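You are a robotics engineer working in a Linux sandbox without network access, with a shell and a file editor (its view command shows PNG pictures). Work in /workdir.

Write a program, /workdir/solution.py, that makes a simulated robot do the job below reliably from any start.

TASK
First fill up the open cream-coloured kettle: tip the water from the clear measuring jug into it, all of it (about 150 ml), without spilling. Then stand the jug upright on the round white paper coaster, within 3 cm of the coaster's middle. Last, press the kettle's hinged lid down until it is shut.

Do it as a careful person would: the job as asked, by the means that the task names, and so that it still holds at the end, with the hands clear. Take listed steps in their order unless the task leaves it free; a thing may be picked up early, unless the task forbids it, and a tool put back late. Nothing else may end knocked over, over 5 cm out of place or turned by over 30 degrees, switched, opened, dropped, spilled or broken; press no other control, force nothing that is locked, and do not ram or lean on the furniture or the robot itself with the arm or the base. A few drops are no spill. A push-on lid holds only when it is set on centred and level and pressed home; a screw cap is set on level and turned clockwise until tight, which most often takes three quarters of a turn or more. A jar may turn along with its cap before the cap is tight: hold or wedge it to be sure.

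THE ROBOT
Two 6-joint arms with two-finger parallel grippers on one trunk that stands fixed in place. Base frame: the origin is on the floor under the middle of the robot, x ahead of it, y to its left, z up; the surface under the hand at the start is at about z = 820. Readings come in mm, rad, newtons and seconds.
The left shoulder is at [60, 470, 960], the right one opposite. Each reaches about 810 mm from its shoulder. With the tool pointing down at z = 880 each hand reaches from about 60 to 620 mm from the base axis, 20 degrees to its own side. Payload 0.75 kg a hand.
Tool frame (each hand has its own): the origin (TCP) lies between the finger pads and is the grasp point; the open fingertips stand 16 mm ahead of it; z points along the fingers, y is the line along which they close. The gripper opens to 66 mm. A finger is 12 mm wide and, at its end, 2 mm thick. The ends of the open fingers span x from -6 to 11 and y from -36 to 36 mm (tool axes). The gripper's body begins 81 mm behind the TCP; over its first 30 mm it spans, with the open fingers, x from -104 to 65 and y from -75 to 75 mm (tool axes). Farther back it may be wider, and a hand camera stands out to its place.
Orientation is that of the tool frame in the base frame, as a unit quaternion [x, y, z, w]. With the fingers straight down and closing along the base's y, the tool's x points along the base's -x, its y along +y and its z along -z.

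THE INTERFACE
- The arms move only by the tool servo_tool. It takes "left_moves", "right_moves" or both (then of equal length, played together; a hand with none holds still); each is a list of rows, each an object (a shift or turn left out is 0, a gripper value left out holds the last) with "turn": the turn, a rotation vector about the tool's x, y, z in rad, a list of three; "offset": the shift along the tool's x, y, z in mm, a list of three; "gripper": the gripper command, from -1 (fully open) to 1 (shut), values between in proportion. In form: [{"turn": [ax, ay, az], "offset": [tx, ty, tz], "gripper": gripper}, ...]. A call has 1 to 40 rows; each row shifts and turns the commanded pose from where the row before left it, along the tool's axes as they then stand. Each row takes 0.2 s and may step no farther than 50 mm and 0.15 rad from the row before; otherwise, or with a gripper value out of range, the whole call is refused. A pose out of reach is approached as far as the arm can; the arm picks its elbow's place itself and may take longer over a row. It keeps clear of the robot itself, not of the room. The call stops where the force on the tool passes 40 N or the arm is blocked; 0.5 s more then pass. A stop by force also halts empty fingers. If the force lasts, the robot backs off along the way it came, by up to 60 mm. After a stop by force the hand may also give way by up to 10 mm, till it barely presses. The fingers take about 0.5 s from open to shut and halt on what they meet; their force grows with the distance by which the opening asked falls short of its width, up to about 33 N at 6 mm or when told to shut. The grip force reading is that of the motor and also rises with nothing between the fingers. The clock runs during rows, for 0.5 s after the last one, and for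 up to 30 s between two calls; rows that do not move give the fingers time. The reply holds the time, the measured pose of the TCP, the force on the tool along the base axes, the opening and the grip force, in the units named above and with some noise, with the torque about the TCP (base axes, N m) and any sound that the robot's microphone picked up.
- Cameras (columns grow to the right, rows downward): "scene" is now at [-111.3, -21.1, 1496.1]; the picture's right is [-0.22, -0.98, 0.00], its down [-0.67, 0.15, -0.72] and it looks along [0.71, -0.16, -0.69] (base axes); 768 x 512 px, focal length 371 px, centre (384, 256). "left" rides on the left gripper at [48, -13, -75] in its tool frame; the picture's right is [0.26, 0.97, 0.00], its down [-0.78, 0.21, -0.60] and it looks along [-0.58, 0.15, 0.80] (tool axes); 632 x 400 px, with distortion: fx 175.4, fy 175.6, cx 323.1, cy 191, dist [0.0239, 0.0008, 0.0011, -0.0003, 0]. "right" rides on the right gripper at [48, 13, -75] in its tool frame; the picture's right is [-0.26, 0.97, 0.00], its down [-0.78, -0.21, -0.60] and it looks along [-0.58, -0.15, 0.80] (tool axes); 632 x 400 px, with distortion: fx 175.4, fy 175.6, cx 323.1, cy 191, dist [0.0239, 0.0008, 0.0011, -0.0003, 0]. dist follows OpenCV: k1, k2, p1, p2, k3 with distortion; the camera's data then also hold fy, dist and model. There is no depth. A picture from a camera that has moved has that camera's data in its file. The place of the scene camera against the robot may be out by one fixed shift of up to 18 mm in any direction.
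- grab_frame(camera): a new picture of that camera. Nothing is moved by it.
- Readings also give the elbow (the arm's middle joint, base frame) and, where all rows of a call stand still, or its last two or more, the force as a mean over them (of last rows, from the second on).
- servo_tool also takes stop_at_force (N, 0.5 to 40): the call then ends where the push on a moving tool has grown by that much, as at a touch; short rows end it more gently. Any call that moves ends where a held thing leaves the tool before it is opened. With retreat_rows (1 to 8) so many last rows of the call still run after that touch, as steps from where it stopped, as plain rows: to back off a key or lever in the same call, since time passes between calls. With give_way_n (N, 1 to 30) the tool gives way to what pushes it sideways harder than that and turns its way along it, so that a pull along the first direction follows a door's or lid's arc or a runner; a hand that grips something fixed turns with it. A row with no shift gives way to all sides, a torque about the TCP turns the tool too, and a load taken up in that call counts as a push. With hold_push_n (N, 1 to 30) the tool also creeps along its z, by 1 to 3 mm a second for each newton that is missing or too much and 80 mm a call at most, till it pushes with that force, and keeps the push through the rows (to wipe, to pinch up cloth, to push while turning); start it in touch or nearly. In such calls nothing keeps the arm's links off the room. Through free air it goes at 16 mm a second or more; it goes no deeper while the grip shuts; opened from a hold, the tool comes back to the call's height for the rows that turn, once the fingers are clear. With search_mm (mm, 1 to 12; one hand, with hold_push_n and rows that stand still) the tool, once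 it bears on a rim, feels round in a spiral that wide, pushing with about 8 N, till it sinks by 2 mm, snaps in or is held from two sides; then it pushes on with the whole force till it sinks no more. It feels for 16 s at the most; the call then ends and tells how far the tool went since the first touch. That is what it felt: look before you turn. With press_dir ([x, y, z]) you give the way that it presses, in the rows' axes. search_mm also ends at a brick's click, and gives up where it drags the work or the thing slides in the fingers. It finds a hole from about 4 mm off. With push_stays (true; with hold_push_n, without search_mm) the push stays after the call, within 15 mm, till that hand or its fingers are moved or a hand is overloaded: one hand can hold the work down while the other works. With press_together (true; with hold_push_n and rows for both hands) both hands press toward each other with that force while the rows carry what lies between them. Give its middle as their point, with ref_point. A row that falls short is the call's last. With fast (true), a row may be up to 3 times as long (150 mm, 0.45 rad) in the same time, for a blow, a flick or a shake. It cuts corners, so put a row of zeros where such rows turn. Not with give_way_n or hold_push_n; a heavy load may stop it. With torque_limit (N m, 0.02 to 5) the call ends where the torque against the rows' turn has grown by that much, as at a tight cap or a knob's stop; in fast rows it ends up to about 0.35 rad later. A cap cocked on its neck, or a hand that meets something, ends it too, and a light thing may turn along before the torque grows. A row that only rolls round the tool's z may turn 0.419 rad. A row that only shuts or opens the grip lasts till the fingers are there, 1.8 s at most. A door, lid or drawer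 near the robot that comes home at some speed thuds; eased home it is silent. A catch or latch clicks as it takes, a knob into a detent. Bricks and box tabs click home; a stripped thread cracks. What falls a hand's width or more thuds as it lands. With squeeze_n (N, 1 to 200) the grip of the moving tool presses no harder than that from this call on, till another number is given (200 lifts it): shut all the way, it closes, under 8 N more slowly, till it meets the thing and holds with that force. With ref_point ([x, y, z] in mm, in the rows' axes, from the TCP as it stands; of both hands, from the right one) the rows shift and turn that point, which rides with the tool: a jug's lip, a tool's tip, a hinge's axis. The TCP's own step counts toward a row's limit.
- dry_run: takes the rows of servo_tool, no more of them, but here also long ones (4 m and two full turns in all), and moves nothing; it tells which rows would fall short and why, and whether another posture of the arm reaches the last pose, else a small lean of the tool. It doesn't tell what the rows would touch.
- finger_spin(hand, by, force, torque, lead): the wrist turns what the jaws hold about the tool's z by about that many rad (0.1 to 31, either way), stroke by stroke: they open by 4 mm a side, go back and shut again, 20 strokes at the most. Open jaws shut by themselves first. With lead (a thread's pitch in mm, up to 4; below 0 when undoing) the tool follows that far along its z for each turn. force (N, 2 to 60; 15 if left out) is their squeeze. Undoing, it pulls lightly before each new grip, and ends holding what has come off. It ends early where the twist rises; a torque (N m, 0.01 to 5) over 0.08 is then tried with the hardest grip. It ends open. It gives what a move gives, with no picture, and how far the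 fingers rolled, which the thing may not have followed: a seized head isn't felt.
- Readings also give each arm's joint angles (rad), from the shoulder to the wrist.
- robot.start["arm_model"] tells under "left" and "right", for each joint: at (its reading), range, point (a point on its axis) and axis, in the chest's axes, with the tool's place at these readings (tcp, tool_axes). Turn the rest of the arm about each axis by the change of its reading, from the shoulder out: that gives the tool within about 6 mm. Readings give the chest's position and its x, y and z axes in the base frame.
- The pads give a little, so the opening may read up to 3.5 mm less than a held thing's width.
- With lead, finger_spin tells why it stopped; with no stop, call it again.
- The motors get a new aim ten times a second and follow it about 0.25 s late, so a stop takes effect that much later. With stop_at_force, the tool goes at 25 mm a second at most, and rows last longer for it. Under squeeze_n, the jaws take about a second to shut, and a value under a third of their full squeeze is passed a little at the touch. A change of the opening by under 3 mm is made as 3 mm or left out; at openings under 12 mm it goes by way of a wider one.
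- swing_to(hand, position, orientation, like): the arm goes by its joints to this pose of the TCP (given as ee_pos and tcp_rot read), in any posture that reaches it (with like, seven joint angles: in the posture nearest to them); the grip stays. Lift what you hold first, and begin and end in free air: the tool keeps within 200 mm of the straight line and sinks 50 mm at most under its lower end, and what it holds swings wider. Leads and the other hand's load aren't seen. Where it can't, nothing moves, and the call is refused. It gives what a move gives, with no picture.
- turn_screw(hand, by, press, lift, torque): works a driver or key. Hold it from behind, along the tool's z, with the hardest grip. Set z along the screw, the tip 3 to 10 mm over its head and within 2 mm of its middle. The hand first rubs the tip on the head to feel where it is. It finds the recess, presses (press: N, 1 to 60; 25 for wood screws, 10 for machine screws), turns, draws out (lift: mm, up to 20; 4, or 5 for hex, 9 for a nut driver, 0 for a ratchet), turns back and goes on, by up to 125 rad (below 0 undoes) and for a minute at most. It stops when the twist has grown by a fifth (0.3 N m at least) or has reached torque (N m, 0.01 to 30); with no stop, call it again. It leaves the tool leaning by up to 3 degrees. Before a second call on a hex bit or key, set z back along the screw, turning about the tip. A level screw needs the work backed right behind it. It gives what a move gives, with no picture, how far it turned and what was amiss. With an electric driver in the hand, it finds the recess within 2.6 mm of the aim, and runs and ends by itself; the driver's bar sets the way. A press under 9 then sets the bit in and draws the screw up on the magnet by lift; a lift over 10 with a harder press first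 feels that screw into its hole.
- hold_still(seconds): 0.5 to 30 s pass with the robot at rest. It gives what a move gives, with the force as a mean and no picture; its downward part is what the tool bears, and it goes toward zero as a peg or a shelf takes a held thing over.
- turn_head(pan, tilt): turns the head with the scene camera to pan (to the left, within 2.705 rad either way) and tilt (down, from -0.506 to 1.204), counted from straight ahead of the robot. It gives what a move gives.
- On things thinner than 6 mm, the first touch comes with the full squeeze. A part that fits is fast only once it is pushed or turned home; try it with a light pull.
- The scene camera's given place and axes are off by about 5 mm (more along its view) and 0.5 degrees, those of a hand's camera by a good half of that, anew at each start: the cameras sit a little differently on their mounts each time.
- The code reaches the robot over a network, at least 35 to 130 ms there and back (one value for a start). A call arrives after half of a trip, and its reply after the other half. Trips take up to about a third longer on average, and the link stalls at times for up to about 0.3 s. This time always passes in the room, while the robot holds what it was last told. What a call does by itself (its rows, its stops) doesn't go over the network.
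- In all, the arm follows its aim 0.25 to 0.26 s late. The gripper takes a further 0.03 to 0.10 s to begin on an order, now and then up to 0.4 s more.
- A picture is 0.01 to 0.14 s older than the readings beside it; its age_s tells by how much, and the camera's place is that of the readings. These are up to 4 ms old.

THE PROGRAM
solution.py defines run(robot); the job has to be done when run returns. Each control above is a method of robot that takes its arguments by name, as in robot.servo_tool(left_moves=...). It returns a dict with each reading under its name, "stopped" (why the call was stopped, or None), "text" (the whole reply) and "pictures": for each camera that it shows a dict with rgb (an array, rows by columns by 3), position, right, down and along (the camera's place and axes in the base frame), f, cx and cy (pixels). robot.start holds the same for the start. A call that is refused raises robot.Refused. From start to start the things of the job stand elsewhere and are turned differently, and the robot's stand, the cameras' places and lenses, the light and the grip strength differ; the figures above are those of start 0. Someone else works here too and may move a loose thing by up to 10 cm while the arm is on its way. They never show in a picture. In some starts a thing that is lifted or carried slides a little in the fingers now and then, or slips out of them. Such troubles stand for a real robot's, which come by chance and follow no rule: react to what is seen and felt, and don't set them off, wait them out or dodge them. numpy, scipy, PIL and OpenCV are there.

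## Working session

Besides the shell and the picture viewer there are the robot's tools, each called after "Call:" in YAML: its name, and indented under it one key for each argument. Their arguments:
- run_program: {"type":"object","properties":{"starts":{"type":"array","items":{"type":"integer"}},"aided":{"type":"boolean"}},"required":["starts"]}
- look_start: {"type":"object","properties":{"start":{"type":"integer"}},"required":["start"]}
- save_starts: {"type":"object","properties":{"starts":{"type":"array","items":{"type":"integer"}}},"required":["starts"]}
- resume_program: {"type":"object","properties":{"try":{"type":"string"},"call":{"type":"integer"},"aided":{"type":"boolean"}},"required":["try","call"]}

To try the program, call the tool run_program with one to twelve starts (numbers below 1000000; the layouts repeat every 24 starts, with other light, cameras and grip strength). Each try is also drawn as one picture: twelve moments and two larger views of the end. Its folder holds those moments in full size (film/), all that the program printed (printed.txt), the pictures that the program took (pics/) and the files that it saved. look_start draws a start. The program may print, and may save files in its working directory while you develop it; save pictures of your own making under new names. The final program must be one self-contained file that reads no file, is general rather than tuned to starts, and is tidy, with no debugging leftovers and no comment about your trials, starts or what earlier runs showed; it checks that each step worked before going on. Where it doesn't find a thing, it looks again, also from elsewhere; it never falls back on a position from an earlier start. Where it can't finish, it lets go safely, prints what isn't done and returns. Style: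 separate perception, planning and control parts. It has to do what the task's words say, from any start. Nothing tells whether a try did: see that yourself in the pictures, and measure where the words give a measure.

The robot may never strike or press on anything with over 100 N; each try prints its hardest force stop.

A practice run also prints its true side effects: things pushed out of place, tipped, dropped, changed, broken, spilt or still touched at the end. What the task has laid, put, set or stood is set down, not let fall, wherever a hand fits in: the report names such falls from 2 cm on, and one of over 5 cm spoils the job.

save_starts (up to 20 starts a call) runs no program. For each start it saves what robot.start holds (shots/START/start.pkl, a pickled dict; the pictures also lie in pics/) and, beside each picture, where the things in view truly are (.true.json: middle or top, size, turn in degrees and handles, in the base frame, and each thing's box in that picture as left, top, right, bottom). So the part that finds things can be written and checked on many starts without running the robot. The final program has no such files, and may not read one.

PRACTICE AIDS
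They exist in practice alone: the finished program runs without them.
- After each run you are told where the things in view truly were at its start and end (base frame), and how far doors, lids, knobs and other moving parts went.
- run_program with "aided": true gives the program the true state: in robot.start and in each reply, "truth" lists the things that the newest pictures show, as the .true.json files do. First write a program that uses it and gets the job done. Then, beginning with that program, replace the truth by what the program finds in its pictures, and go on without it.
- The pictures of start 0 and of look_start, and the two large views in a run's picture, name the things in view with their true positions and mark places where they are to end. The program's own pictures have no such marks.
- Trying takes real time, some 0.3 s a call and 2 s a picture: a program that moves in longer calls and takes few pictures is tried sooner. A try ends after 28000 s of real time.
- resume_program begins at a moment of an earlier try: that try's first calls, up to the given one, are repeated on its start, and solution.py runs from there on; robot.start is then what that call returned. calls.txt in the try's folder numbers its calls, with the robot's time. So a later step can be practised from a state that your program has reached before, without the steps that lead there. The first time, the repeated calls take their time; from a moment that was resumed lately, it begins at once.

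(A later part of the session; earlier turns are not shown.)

```bash
cd /workdir; cat src/c_see.py
```

```text
# ======================================================================================
# Perception: pictures, and outlines matched to their edges
# ======================================================================================

class View:
    """A picture with its camera, and maps of its edges."""

    def __init__(self, picture):
        self.pose = np.eye(4)
        self.pose[:3] = np.transpose([picture[key] for key in ("right", "down", "along", "position")])
        self.focal = picture["f"], picture.get("fy", picture["f"])
        self.centre = picture["cx"] - 0.5, picture["cy"] - 0.5
        self.dist = picture.get("dist")
        red, green, blue = np.moveaxis(cv2.GaussianBlur(picture["rgb"].astype(np.float32), (0, 0), 0.7), -1, 0)
        level = (red + green + blue) / 3 + 20
        self.tones = {"dark": -np.log(level),
                      "cool": cv2.GaussianBlur((2 * blue - red - green) / level, (0, 0), 0.7),
                      "green": cv2.GaussianBlur((green - red) / level, (0, 0), 0.7)}
        self.clear = np.ones(level.shape, np.uint8)
        self.maps = {}

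    def pixels(self, points, pose=np.eye(4)):
        """Columns and rows at which the points of a thing at this pose, or at these poses, show."""
        relative = (inverse(self.pose) @ pose).astype(np.float32)
        x, y, z = np.moveaxis(relative[..., :3, :3] @ points.T.astype(np.float32) + relative[..., :3, 3:], -2, 0)
        z = np.maximum(z, 0.3 * np.maximum(np.abs(x), np.abs(y)) + 1e-3)
        x, y = x / z, y / z
        if self.dist is not None:
            k1, k2, p1, p2, k3 = map(float, self.dist)
            r = np.minimum(x * x + y * y, 6)
            grow = 1 + r * (k1 + r * (k2 + r * k3)) + 2 * (p1 * y + p2 * x)
            x, y = x * grow + p2 * r, y * grow + p1 * r
        return self.focal[0] * x + self.centre[0], self.focal[1] * y + self.centre[1]

    def sample(self, image, points, pose=np.eye(4)):
        return read(image, *self.pixels(points, pose))

    def hide(self, corners):
        """Mark the part of the picture that a convex body with these corners covers."""
        hull = cv2.convexHull(np.transpose(self.pixels(corners)).astype(np.int32))
        cv2.fillConvexPoly(self.clear, hull, 0)
        cv2.polylines(self.clear, [hull], True, 0, 9)

    def hide_balls(self, middles, radii):
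        depths = apply(inverse(self.pose), middles)[:, 2]
        for column, row, depth, radius in zip(*self.pixels(middles), depths, radii):
            if depth > radius:
                cv2.circle(self.clear, (int(column), int(row)), int(self.focal[0] * radius / depth), 0, -1)

    def edges(self, tone, blur):
        """Four channels: the doubled direction of any edge, and the direction in which the tone grows."""
        if (tone, blur) not in self.maps:
            self.maps[tone, blur] = (cv2.GaussianBlur(self.edges(tone, 0), (0, 0), blur) * (1 + blur * blur) ** 0.5
                                     if blur else self.sharp_edges(tone))
        return self.maps[tone, blur]

    def sharp_edges(self, tone):
        slopes = {name: (cv2.Scharr(image, -1, 1, 0) + 1j * cv2.Scharr(image, -1, 0, 1)) / (32 * FAINT_EDGE[name])
                  for name, image in self.tones.items()}

        def strength_nearby(energy):
            return 1 + (energy + cv2.dilate(energy, np.ones((3, 3)))) / 2

        any_edge = sum(s * s for s in slopes.values()) / strength_nearby(sum(np.abs(s) ** 2 for s in slopes.values()))
        growth = slopes[tone] * np.abs(slopes[tone]) / strength_nearby(np.abs(slopes[tone]) ** 2)
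        maps = np.stack([any_edge.real, any_edge.imag, growth.real, growth.imag], -1)
        return (maps * self.clear[..., None]).astype(np.float32)


FAINT_EDGE = {"dark": 0.02, "cool": 0.02, "green": 0.02}       # change of a tone per pixel


def hand_view(picture, tool, opening):
    """The view of a hand's camera, without what its own fingers cover."""
    view = View(picture)
    for side in (-1, 1):
        corners = [(x, side * (opening / 2 + y), z) for z, xs, ys in FINGER_SECTIONS for x in xs for y in ys]
        view.hide(apply(tool, np.array(corners, float)))
    return view


def field_of(view, tool):
    """For a hand's view at this tool pose: a function that tells which points would show from other tool poses."""
    return lambda tools, points: view.sample(view.clear, points, tool @ inverse(tools)) > 0


def read(image, columns, rows):
    """An image's values between its pixels; 0 outside."""
    flat = [np.asarray(a, np.float32).reshape(-1, a.shape[-1]) for a in (columns, rows)]
    return cv2.remap(image, *flat, cv2.INTER_LINEAR).reshape(columns.shape + image.shape[2:])


# Short strokes of an outline: their ends, a point on their inner side, and how much each counts
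# as an edge of any kind and as one toward whose inner side the thing's tone grows.
Strokes = namedtuple("Strokes", "start end inner weights")


def strokes(line, inner, plain, toned, keep=True):
    count = len(line) - 1
    weights = np.stack([np.broadcast_to(w, count) for w in (plain, toned)], -1)
    keep = np.broadcast_to(keep, count)
    return Strokes(line[:-1][keep], line[1:][keep], np.broadcast_to(inner, line.shape)[1:][keep], weights[keep])


def gather(parts):
    return Strokes(*(np.concatenate(field) for field in zip(*parts)))


def silhouette(rings, eye, plain, toned):
    """Strokes where the lines of sight graze a surface that is given as rings of points."""
    normals = np.cross(np.roll(rings, -1, 1) - np.roll(rings, 1, 1), np.gradient(rings, axis=0))
    facing = (unit(normals) * (eye - rings)).sum(-1)
    following = np.roll(facing, -1, 1)
    index, parts = np.arange(len(rings)), []
    for sign in (1, -1):
        crossing = (sign * facing > 0) & (sign * following <= 0)
        at = crossing.argmax(1)
        share = (facing / (facing - following + 1e-9))[index, at, None]
        line = (1 - share) * rings[index, at] + share * np.roll(rings, -1, 1)[index, at]
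        found = crossing.any(1)
        keep = found[1:] & found[:-1] & (norm(np.diff(line, axis=0)) < 25)
        parts.append(strokes(line, rings.mean(1), plain, toned, keep))
    return gather(parts)


ROUND = np.linspace(-np.pi, np.pi, 61)


def wall_rings(wall, low):
    return wall_points(wall, ROUND[None, :-1], np.linspace(low, wall.height, 22)[:, None])


def faces_eye(wall, z, eye):
    """For each stroke round a wall at this height, whether the wall's outside faces the eye."""
    angle = ROUND[1:] - np.pi / 60
    normals = toward(angle) - (wall.top - wall.foot) / wall.height * UP
    return (normals * (eye - wall_points(wall, angle, z))).sum(-1) > 0


def jug_body_outline(eye):
    parts = [silhouette(wall_rings(JUG, 5), eye, 0.5, 0.5)]
    for z, end_faces_eye, weight_within in ((1.0, eye[2] < 0, 0.1), (JUG.height, eye[2] > JUG.height, 0.5)):
        outermost = faces_eye(JUG, z, eye) != end_faces_eye
        parts.append(strokes(wall_points(JUG, ROUND, z), z * UP, np.where(outermost, 0.5, weight_within), 0.5 * outermost))
    return gather(parts)


def jug_outline(eye):
    return gather([jug_body_outline(eye), silhouette(bar_points(JUG_HANDLE), eye, 0.5, 0.5)])


def kettle_body_outline(eye):
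    near, mouth_shows = faces_eye(KETTLE, 0, eye), eye[2] > KETTLE.height + 10
    return gather([silhouette(wall_rings(KETTLE, BAND_HEIGHT), eye, 0.5, 0),
                   strokes(BAND_RADIUS * toward(ROUND), 30 * UP, 0.1, 0.9, near),
                   strokes(wall_points(KETTLE, ROUND, BAND_HEIGHT), wall_points(KETTLE, ROUND, -20), 0.1, 0.9, near),
                   strokes(wall_points(KETTLE, ROUND, KETTLE.height), KETTLE.height * UP, 0.3, 0.7 * mouth_shows)])


def lid_outline(eye, opening):
    x, y = np.minimum(LID_RADIUS * np.cos(ROUND) - HINGE[0], LID_LENGTH), LID_RADIUS * np.sin(ROUND)
    top, underside = (apply(lid_frame(opening), vec(x, y, z)) for z in (LID_THICK, -2))
    middle, normal = top.mean(0), lid_frame(opening)[:3, 2]
    top_outermost = (((top[1:] - middle) * (eye - top[1:])).sum(-1) > 0) != (normal @ (eye - middle) > 0)
    return gather([strokes(top, middle - 4 * normal, 0.2, 0.6, top_outermost),
                   strokes(underside, middle - 4 * normal, 0.2, 0.6, ~top_outermost)])


def kettle_outline(eye, opening):
    return gather([kettle_body_outline(eye), silhouette(bar_points(KETTLE_HANDLE), eye, 0.2, 0.8),
                   lid_outline(eye, opening)])


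def coaster_outline(eye):
    return strokes(COASTER_RADIUS * toward(ROUND), np.zeros(3), 0.4, 0.6)


def mug_outline(eye):
    return gather([silhouette(wall_rings(MUG, 2), eye, 1, 0),
                   strokes(wall_points(MUG, ROUND, MUG.height), MUG.height * UP, 1, 0),
                   strokes(wall_points(MUG, ROUND, 0), np.zeros(3), 1, 0, faces_eye(MUG, 0, eye))])


def from_opaque_kettle(points, opening):
    return np.minimum.reduce([from_wall(points, KETTLE), from_bar(points, KETTLE_HANDLE) + 5, from_lid(points, opening)])


# How a thing looks: its outline from an eye, the nearly round part of that, the tone that is stronger within it,
# and the distance from its own opaque parts. The milky jug and the white coaster look cooler than the warm room.
Looks = namedtuple("Looks", "outline body tone opaque")
JUG_LOOKS = Looks(jug_outline, jug_body_outline, "cool", None)
COASTER_LOOKS = Looks(coaster_outline, coaster_outline, "cool", None)
MUG_LOOKS = Looks(mug_outline, mug_outline, "dark", None)


def kettle_looks(opening):
    return Looks(partial(kettle_outline, opening=opening), kettle_body_outline, "dark",
                 partial(from_opaque_kettle, opening=opening))


def solid(distance, pose):
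    """The distance from a thing at this pose, for points in the base frame."""
    return lambda points: distance(apply(inverse(pose), points))


def in_sight(view, points, solids):
    """Which points show in the picture; solids are functions that give the distance from opaque things."""
    shown = view.sample(view.clear, points) > 0
    to_eye = place(view.pose) - points
    steps = np.minimum(np.cumsum(np.linspace(5, 20, 36)), norm(to_eye)[:, None])
    rays = points[:, None] + steps[..., None] * unit(to_eye)[:, None]
    for distance in solids:
        shown &= distance(rays).min(-1) > -2
    return shown


class Match:
    """Tells how well the outline of a thing near a given pose lies on the edges of a picture."""

    def __init__(self, view, looks, pose, solids=()):
        every = looks.outline(place(inverse(pose) @ view.pose))
        solids = list(solids) + ([solid(looks.opaque, pose)] if looks.opaque else [])
        shown = in_sight(view, apply(pose, (every.start + every.end) / 2), solids)
        start, end, inner = (np.dot([1, 1j], view.pixels(p, pose)) for p in every[:3])
        length = np.abs(end - start)
        inward = 1j * (end - start) / (length + 1e-6)
        inward *= np.sign(((inner - start) * inward.conj()).real)
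        plain, toned = every.weights.T * length
        shown[0] |= not shown.any()
        self.view, self.tone, self.points = view, looks.tone, ((every.start + every.end) / 2)[shown]
        self.pattern = np.stack([plain * (inward ** 2).real, plain * (inward ** 2).imag,
                                 toned * inward.real, toned * inward.imag], -1)[shown].astype(np.float32)
        self.length = (plain + toned)[shown].sum() + 1e-6
        self.share = self.length / (plain + toned).sum()

    def pixels(self, poses, blur=0):
        """The length of outline that lies on edges, for each pose."""
        values = self.view.sample(self.view.edges(self.tone, blur), self.points, poses)
        return values.reshape(values.shape[:-2] + (-1,)) @ self.pattern.ravel()

    def quality(self, poses, blur=0):
        return self.pixels(poses, blur) / self.length


def best_change(worth, spread, blurs, stiffness, size, near=None):
    """Differential evolution, from blurred to sharp edges, for the change that has most worth(changes, blur).

    A change as large as spread has to gain stiffness pixels of matched outline."""
    rng = np.random.default_rng(0)
    spread = np.asarray(spread, float)
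    crowd = rng.normal(size=(12 * size, len(spread))) * rng.uniform(0.3, 1.3, (12 * size, 1))
    crowd[0] = 0
    if near is not None:
        crowd = near / spread + 0.4 * crowd

    def value(changes, blur):
        return worth(changes * spread, blur) - stiffness * (changes ** 2).sum(1)

    for blur in blurs:
        values = value(crowd, blur)
        best = np.argsort(-values)[:size]
        crowd, values = crowd[best], values[best]
        for _ in range(3 * len(spread)):
            leaders = crowd[np.argsort(-values)[rng.integers(size // 4, size=size)]]
            one, another = crowd[rng.integers(size, size=(2, size))]
            offspring = (crowd + rng.uniform(0, 0.8, (size, 1)) * (leaders - crowd)
                         + rng.uniform(0.2, 0.8, (size, 1)) * (one - another) + 0.01 * blur * rng.normal(size=crowd.shape))
            new_values = value(offspring, blur)
            better = new_values > values
            crowd[better], values[better] = offspring[better], new_values[better]
    return crowd[values.argmax()] * spread


# ======================================================================================
# Perception: finding the things
# ======================================================================================

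Found = namedtuple("Found", "pose quality")
WORKPLACE = ((180, 860), (-520, 560))
SURE, LIKELY = 0.35, 0.24           # qualities of a match
# Doubts about a pose, in mm and rad.
FAR_DOUBT, NEAR_DOUBT = (22.0, 0.09), (4.0, 0.02)               # of the empty hand after a long and a short move
CARRIED_DOUBT, NUDGED_DOUBT = (12.0, 0.075), (6.0, 0.03)        # of the held jug after a long and a short move
GRIP_DOUBT = (5.0, 0.05)                                        # of the jug in the fingers


def square(half, step):
    offsets = np.arange(-half, half + 1, step)
    return vec(offsets[:, None], offsets[None, :], 0).reshape(-1, 3)


def likely_places(view, looks, area, count):
    """Places on the counter where the round part of the thing matches best."""
    body = Looks(looks.body, None, looks.tone, None)
    places, worth = [], []
    for x, y in itertools.product(*(np.arange(low + 70, high + 70, 147) for low, high in area)):
        pose = standing(x, y, 0, COUNTER)
        match = Match(view, body, pose)
        places.append(place(pose) + square(70, 7))
        worth.append(match.quality(shift(places[-1]), 1.5) * match.share)
    places, worth = np.concatenate(places), np.concatenate(worth)
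    for _ in range(count):
        best = places[worth.argmax()]
        worth[norm(places - best) < 40] = -1
        yield best


def stood(view, looks, pose, solids, spread=(6, 6, 0, 0.1)):
    """The best match near this pose of a thing that stands upright."""
    def moved(changes):
        return shift(changes[..., :3]) @ pose @ turn(2, changes[..., 3])

    match = Match(view, looks, pose, solids)
    best = moved(best_change(lambda changes, blur: match.pixels(moved(changes), blur), spread, (1.5, 0.7), 2.0, 50))
    match = Match(view, looks, best, solids)
    return Found(best, match.quality(best, 0.7) * min(1, match.share / 0.6))


def search(view, looks, solids, area):
    """The best match anywhere in the area, in any heading, of a thing that stands upright on the counter."""
    found = []
    for spot in likely_places(view, looks, area, 4):
        tried = []
        for yaw in np.arange(24) * 15 * DEG:
            pose = shift(spot) @ turn(2, yaw)
            match = Match(view, looks, pose, solids)
            poses = shift(square(12, 4)) @ pose
            quality = match.quality(poses, 1.5) * min(1, match.share / 0.6)
            tried.append(Found(poses[quality.argmax()], quality.max()))
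        found += sorted(tried, key=lambda f: -f.quality)[:2]
    found = [stood(view, looks, f.pose, solids) for f in sorted(found, key=lambda f: -f.quality)[:4]]
    return max(found, key=lambda f: f.quality)


def bare_counter(view, near):
    """A mask of the pixels that have the colour which the counter has round this place."""
    around = vec(near[0] + 60, near[1], COUNTER) + square(220, 10)
    around = around[in_sight(view, around, ())]
    mask = view.clear > 0
    for tone, limit in (("cool", 0.09), ("green", 0.045), ("dark", 0.55)):
        mask &= np.abs(view.tones[tone] - np.median(view.sample(view.tones[tone], around))) < limit
    return mask.astype(np.uint8)


def is_white_disc(view, bare, pose, solids):
    """Whether a good part of a coaster at this pose shows, lighter and cooler than the bare counter round it."""
    disc = square(42, 6)
    inside, around = (apply(pose, points) for points in (disc[norm(disc) < 42], 62 * toward(ROUND)))
    inside_shows, around_shows = in_sight(view, inside, solids), in_sight(view, around, solids)
    if min(inside_shows.mean(), around_shows.mean()) < 0.3 or view.sample(bare, around[around_shows]).mean() < 0.7:
        return False
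    dark, cool = (view.sample(view.tones[tone], inside[inside_shows])
                  - np.median(view.sample(view.tones[tone], around[around_shows])) for tone in ("dark", "cool"))
    return np.percentile(dark, 30) < -0.05 and np.percentile(dark, 85) < 0.25 and 0.05 < np.median(cool) < 0.25


def search_coaster(view, bare, solids, area):
    found = [stood(view, COASTER_LOOKS, shift(spot), solids, (5, 5, 0, 0))
             for spot in likely_places(view, COASTER_LOOKS, area, 12)]
    white = [f for f in found if is_white_disc(view, bare, f.pose, solids)]
    return max(white + [Found(None, 0.0)], key=lambda f: f.quality)


def locate(views, looks, pose, pivot, doubt, solids=(), landmarks=()):
    """The best match in all six freedoms near this pose; doubt is a shift and a turn about the pivot.

    Landmarks (looks and pose) that stand fixed beside the thing are matched along with it at first."""
    spread = np.repeat(doubt, 3)
    things = [(looks, pose, solids)] + [(*landmark, ()) for landmark in landmarks]

    def motion(changes):
        return shift(pivot) @ twist(changes) @ shift(-pivot)

    def improved(change, blurs):
        so_far = np.eye(4) if change is None else motion(change)
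        matches = [(Match(view, kind, so_far @ at, hidden_by), at) for view in views for kind, at, hidden_by in things]
        length = sum(match.length for match, _ in matches)
        stiffness = 3 + length / (150 if landmarks else 100)

        def on_edges(changes, blur):
            motions = motion(changes)
            return sum(match.pixels(motions @ at, blur) for match, at in matches)

        change = best_change(on_edges, spread, blurs, stiffness, 120, change)
        pixels = on_edges(change, blurs[-1])
        return change, pixels / max(length, 150), pixels - LIKELY * length - stiffness * ((change / spread) ** 2).sum()

    starts = [(None, blurs) for blurs in ((6, 3, 1.5), (3.5, 2, 1), (2, 1))]
    if doubt in (FAR_DOUBT, CARRIED_DOUBT):
        starts.append((None, (10, 6, 3)))
        starts += [(way * spread * axis, (6, 3, 1.5)) for axis in np.eye(6)[:3] for way in (-1.2, 1.2)]
    change, quality, _ = max((improved(improved(*start)[0], (2, 1, 0.7)) for start in starts), key=lambda fit: fit[2])
    if landmarks:
        return locate(views, looks, motion(change) @ pose, pivot, NUDGED_DOUBT, solids)
    return Found(motion(change) @ pose, quality)


def sight_jug(view, world, pivot):
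    """The standing jug's match in a hand's first view of it, and its turn if that clearly differs from the known one."""
    def match_at(yaw):
        return locate([view], JUG_LOOKS, world.jug @ turn(2, yaw), pivot, FAR_DOUBT, world.kettle_solid(),
                      [(kettle_looks(world.opening), world.kettle)])

    seen = match_at(0)
    if seen.quality < SURE + 0.07:
        rival = max(map(match_at, (-0.75, -0.5, -0.25, 0.25, 0.5, 0.75)), key=lambda f: f.quality)
        yaw = wrap(heading(rival.pose) - heading(world.jug))
        if abs(yaw) > 0.15 and rival.quality > max(LIKELY, seen.quality) + 0.06:
            return rival, yaw
    return seen, 0.0


def around(pose):
    """The area within which someone may have moved a thing, or all of the workplace."""
    return WORKPLACE if pose is None else [(middle - 140, middle + 140) for middle in place(pose)[:2]]


def out_of_sight(view, looks, pose, solids):
    """Whether a thing may still stand at this pose, too much covered to be made out."""
    match = Match(view, looks, pose, solids)
    return match.share < 0.3 or match.quality(shift(square(4, 2)) @ pose, 0.7).max() > LIKELY


def track(view, looks, last, solids):
    """The pose of an upright thing that last stood at this one, if at any; None if it is lost."""
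    found = Found(None, 0.0) if last is None else stood(view, looks, last, solids, (6, 6, 0, 0.04))
    if found.quality < SURE + 0.07:
        rival = search(view, looks, solids, around(last))
        if last is not None:
            # Where the handle hardly shows, a wrong heading can match a little better than the right one.
            way = place(rival.pose) - place(last)
            found = max(found, stood(view, looks, shift(way) @ last, solids, (6, 6, 0, 0.04)), key=lambda f: f.quality)
        if last is None or rival.quality > found.quality + (0.2 if norm(way) < 12 else 0.04):
            found = rival
    if found.quality > SURE:
        return found.pose
    return last if last is not None and out_of_sight(view, looks, last, solids) else None


def track_coaster(view, bare, last, solids):
    found = search_coaster(view, bare, solids, around(last))
    if found.quality > SURE:
        return found.pose
    if last is not None and (out_of_sight(view, COASTER_LOOKS, last, solids) or is_white_disc(view, bare, last, solids)):
        return last
    return None


def search_mugs(view, solids):
    """The places of mugs and the like, apart from the given things."""
    spots = [spot for spot in likely_places(view, MUG_LOOKS, WORKPLACE, 8) if all(far(spot[None]) > 75 for far in solids)]
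    found = [stood(view, MUG_LOOKS, shift(spot), solids, (5, 5, 0, 0)) for spot in spots]
    return [place(f.pose) for f in found if f.quality > SURE + 0.03]


def lid_raised(view, kettle):
    """How well a raised lid matches, at whatever opening it does best."""
    matches = [Match(view, Looks(partial(lid_outline, opening=opening), None, "dark", None), kettle)
               for opening in np.linspace(30 * DEG, LID_OPEN, 11)]
    return max(match.quality(shift(square(2, 2)) @ kettle, 0.7).max() for match in matches)


def free_spots(view, bare, jug, coaster):
    """Places near the standing jug, its own first, that have bare counter all round."""
    spots = place(jug) + square(200, 40)
    spots = spots[np.argsort(norm(spots - place(jug)))]
    foot = square(72, 12)
    points = spots[:, None] + foot[norm(foot) <= 72]
    behind_jug = ~in_sight(view, points.reshape(-1, 3), [lambda p: solid(from_jug, jug)(p) - 12]).reshape(points.shape[:2])
    behind_jug &= norm(points - place(jug)) < 130
    free = (view.sample(bare, points.reshape(-1, 3)).reshape(points.shape[:2]) | behind_jug).mean(1) > 0.98
    if coaster is not None:
        free &= norm(spots - place(coaster)) > 120
    free[0] = True
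    return spots[free][:30]


def moved(before, after):
    if before is None or after is None:
        return before is not after
    return norm(place(after) - place(before)) > 12 or abs(wrap(heading(after) - heading(before))) > 0.15


class World:
    """Where the things stand, as the scene camera shows them; a pose is None while it is not known."""

    def __init__(self):
        self.kettle = self.jug = self.coaster = self.spots = None
        self.mugs, self.failed_moves, self.failed_pours, self.tried_pushes = [], [], [], []
        self.opening = LID_OPEN
        self.all_in_view = False

    def kettle_solid(self):
        return [] if self.kettle is None else [solid(kettle_looks(self.opening).opaque, self.kettle)]

    def update(self, view, held_jug=None):
        """Follow the things in a view of the scene camera. Returns whether one of them has moved."""
        before = self.kettle, self.jug, self.coaster
        in_front = [] if held_jug is None else [solid(from_jug, held_jug)]
        kettle = track(view, kettle_looks(self.opening), self.kettle, in_front)
        if kettle is not None:
            self.kettle = kettle
        if held_jug is None:
            self.jug = track(view, JUG_LOOKS, self.jug, self.kettle_solid())
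        jug = self.jug if held_jug is None else held_jug
        self.all_in_view = kettle is not None and jug is not None
        if self.all_in_view:
            self.update_coaster(view, jug)
        return any(moved(*pair) for pair in zip(before, (self.kettle, self.jug, self.coaster)))

    def update_coaster(self, view, jug):
        bare = bare_counter(view, place(self.kettle) + [0, 120, 0])
        self.coaster = track_coaster(view, bare, self.coaster, self.kettle_solid() + [solid(from_jug, jug)])

    def chart_counter(self, view):
        """Note where the counter is free, and where mugs stand."""
        self.spots = free_spots(view, bare_counter(view, place(self.jug) - [0, 120, 0]), self.jug, self.coaster)
        seen = search_mugs(view, self.kettle_solid() + [solid(from_jug, self.jug)])
        self.mugs = seen + [mug for mug in self.mugs if all(norm(mug - other_mug) > 110 for other_mug in seen)]
```

```bash
cd /workdir; ls runs/030_start350; sed -n 50,70p runs/030_start350/calls.txt | cut -c1-260; cat dev/aid.py; cat dev/trace.py; grep -n "LIFT\b" src/*.py | head -20
```

```text
calls.txt
film
film.png
pics
printed.txt
solution.py
50 78.3 s grab_frame
51 84.1 s servo_tool
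52 86.0 s servo_tool
53 88.4 s servo_tool
54 92.6 s servo_tool
55 92.7 s grab_frame
56 94.6 s turn_head
57 94.6 s grab_frame
58 96.7 s turn_head
59 96.8 s grab_frame
60 98.5 s turn_head
61 98.6 s grab_frame
62 99.2 s grab_frame
63 101.1 s turn_head
64 101.2 s grab_frame
65 103.3 s turn_head
66 103.3 s grab_frame
67 105.2 s turn_head
68 105.3 s grab_frame
69 105.8 s grab_frame
70 107.6 s turn_head
import pickle
class Spy:
    """Records every call, for offline work."""
    def __init__(s,robot):
        s.r=robot; s.start=robot.start; s.Refused=robot.Refused; s.log=[('start','',{},robot.start)]; s.tag=''
    def __getattr__(s,n):
        def f(**k):
            d=getattr(s.r,n)(**k); s.log.append((n,s.tag,k,d))
            if 'clock' in d:
                extra=[l for l in d['text'].split('\n') if not l.startswith(('left_','right_','chest','head','clock','left joints','right joints'))]
                if extra or d['stopped']: print('     NOTE',len(s.log)-1,d['stopped'],extra)
            return d
        return f
    def truth(s,name,fresh=False):
        for n,t,k,d in s.log[::-1]:
            for x in (d.get('truth') or []):
                if x['name']==name: return x
            if fresh and d.get('truth'): return None
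    def save(s): pickle.dump(s.log,open('log.pkl','wb'))
def true_kettle(k): return standing(*k['centre'][:2],k['yaw']*DEG+np.pi,820)@shift([31.5,0,0])
def true_jug(j,guess=None):
    c,h=np.array(j['centre']),np.array(j['handles'][0])
    if guess is None: return standing(c[0],c[1],j['yaw']*DEG+np.pi,c[2]-72.5)@shift([11.5,0,0])
    from scipy.optimize import least_squares
    def P(v): return nudged(guess,np.r_[0,0,0,v])
    def f(v):
        R=P(v)[:3,:3]
        yaw=np.arctan2(-R[1,0],-R[0,0])
        return np.r_[R@[-80,0,7.5]-(h-c),(np.arccos(R[2,2])/DEG-j['tilt'])*1.5,wrap(yaw-j['yaw']*DEG)/DEG*np.hypot(R[0,0],R[1,0])*1.5,v*3]
    J=P(least_squares(f,np.zeros(3)).x); J[:3,3]=c-J[:3,:3]@[-11.5,0,72.5]; return J
def rr(v,n=0): return np.round(np.asarray(v,float),n).tolist()

def lean(pose):
    return np.arccos(np.clip(pose[..., 2, 2], -1, 1))




# ---- development tracing (not part of the final program)
_run=run; _S={}
import builtins
def print(*a):
    if 'out' not in _S: _S['out']=open('trace.txt','w')
    builtins.print(*a,file=_S['out'],flush=True)
    if not str(a[0]).startswith((' ','[')): builtins.print(*a)
_vi=View.__init__
def _vinit(self,picture):
    _vi(self,picture)
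    self.src=next(((i,c) for i in range(len(_S['spy'].log)-1,-1,-1) for c,p in (_S['spy'].log[i][3].get('pictures') or {}).items() if p is picture),None)
View.__init__=_vinit
def _pv(v): return (v.src,v.pose.copy(),np.packbits(v.clear))
def _d6(v): return rr(np.asarray(v)*[1,1,1,57.3,57.3,57.3],1)
def _wrap(cls,name,before=None,after=None):
    f=getattr(cls,name)
    def g(self,*a,**k):
        if before: before(self,*a,**k)
        r=f(self,*a,**k)
        if after: after(self,r,*a,**k)
        return r
    setattr(cls,name,g)
def _n(): return len(_S['spy'].log)-1
def _pose(P): return None if P is None else rr(np.r_[place(P)[:2],heading(P)/DEG])
for _m in ('fetch_jug','fill_kettle','stand_jug_on_coaster','shut_lid','reach_for_jug','take','put','touch_down','steer_in','post_observer','press_lid','clear_hands','give_up','look_for_coaster','pour','put_aside','carry','travel','withdraw'):
    def _b(self,*a,_m=_m,**k):
        ex=''
        if _m!='travel': _S['spy'].tag=_m
        if _m=='take': ex=a[0]+' g%s'%[i for i,g in enumerate(HANDLE_GRIPS+RIM_GRIPS) if g is a[1]]
        if _m=='put': ex=_pose(a[0])
        if _m=='pour': ex=(rr(wrap(a[0].azimuth-heading(self.world.kettle))/DEG),rr(a[0].lip),rr(a[0].margin))
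        if _m=='travel':
            if self.rig.miss(a[0],a[1])<25: return
            ex=(a[0],rr(place(a[1])),rr(a[1][:3,2],2))
        print(f'[{_n()} t{self.rig.state["clock"]}] {_m}',ex)
    if hasattr(Job,_m): _wrap(Job,_m,_b)
def _af(self,r,hand,path,*a,**k):
    goal=np.reshape(path,(-1,4,4))[-1]
    print(f'      {_n()} follow {hand} err',_d6(gap_between(goal,self.tool(hand))),'lag',rr(self.lag(hand)[:3]),'F',rr(self.state[hand+'_contact_force']),'w',self.width(hand))
_wrap(Rig,'follow',None,_af)
def _ap(self,r,hand,aims,*a,**k):
    if len(aims)<=4 and _S['spy'].tag in('touch_down','press_lid','withdraw','steer_in','take'): print(f'      {_n()} play {hand} z {place(self.tool(hand))[2]:.1f} lag',rr(self.lag(hand)[:3]),'F',rr(self.state[hand+'_contact_force']),'w',self.width(hand))
_wrap(Rig,'play',None,_ap)
_locate=locate
def locate(views,looks,pose,pivot,doubt,solids=(),landmarks=()):
    _S['depth']=_S.get('depth',0)+1; f=_locate(views,looks,pose,pivot,doubt,solids,landmarks); _S['depth']-=1
    if _S['depth']: return f
    p=inverse(pose)@shift(pivot)
    w=_S['job'].world
    _S.setdefault('fits',[]).append(dict(n=_n(),tag=_S['spy'].tag,views=[_pv(v) for v in views],what='jug' if looks is JUG_LOOKS else 'kettle',pose=pose,pivot=pivot,doubt=doubt,solids=len(solids),kettle=w.kettle,opening=w.opening,found=f.pose,q=f.quality))
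    print(f'      {_n()} locate {"jug" if looks is JUG_LOOKS else "kettle"} x{len(views)} q{f.quality:.2f}',_d6(gap_between(pose@p,f.pose@p)))
    return f
_lr=lid_raised
def lid_raised(v,k):
    q=_lr(v,k); print('      lid_raised %.2f'%q); return q
def _truth(self,*a,**k):
    spy=_S['spy']; j=spy.truth('measuring jug')
    if j is None or self.holder is None: return
    Jb=self.held_jug(); Jt=true_jug(j,Jb); Kt=true_kettle(spy.truth('kettle')); K=self.world.kettle
    if spy.tag in('pour','carry','travel','post_observer') and lean(Jb)>0.5:
        lb,lt=(apply(inverse(k)@J,JUG_LIP[None])[0] for k,J in((K,Jb),(Kt,Jt)))
        print('        TRUE lip',rr(lt),'believed',rr(lb),'tip',rr(lean(Jt)/DEG),rr(lean(Jb)/DEG))
    else: print('        TRUE jug-belief',_d6(gap_between(Jb,Jt)),'z',rr(place(Jt)[2]-820,1),'tilt',rr(lean(Jt)/DEG))
_wrap(Job,'watch_held_jug',None,_truth)
def _cg(self,r):
    print('        grip',_d6(untwist(self.grip.pose)*[1,1,1,0,0,0])[:3],'w',self.rig.width(self.holder)); _truth(self)
_wrap(Job,'check_grip',None,_cg)
def _up(self,r,*a,**k):
    spy=_S['spy']; out=''
    if spy.truth('kettle'):
        c=spy.truth('right coaster'); out=('TRUE',_pose(true_kettle(spy.truth('kettle'))),_pose(true_jug(spy.truth('measuring jug'))),c and rr(c['top'][:2]))
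    print(f'    {_n()} world K',_pose(self.kettle),'J',_pose(self.jug),'C',_pose(self.coaster),'CHANGED' if r else '',*out)
def _bu(self,view,held_jug=None,*a,**k):
    _S.setdefault('fits',[]).append(dict(n=_n(),tag=_S['spy'].tag,what='world',views=[_pv(view)],held=held_jug,state={k:v for k,v in self.__dict__.items() if k!='failed_moves'}))
_wrap(World,'update',_bu,_up)
_wrap(Job,'__init__',lambda self,*a:_S.update(job=self))
def run(robot):
    _S['spy']=spy=Spy(robot)
    try: _run(spy)
    finally:
        spy.save(); pickle.dump(_S.get('fits'),open('fits.pkl','wb'))
src/d_plan.py:205:APPROACH, LIFT = 65.0, 40.0
src/d_plan.py:233:    lifted = shift(LIFT * UP) @ tools[..., 0, :, :]
src/d_plan.py:320:    lift = shift(LIFT * UP)
src/d_plan.py:357:    direct, choice = first_that_holds(ranked, lambda c: way_to_pour(spaces[c[0]], c[1], shift(LIFT * UP) @ jug, c[2])[1])
src/f_job.py:245:        rig.reach(hand, shift(LIFT * UP) @ rig.tool(hand), 10)
src/f_job.py:264:        above = shift((LIFT + 15) * UP) @ target
```

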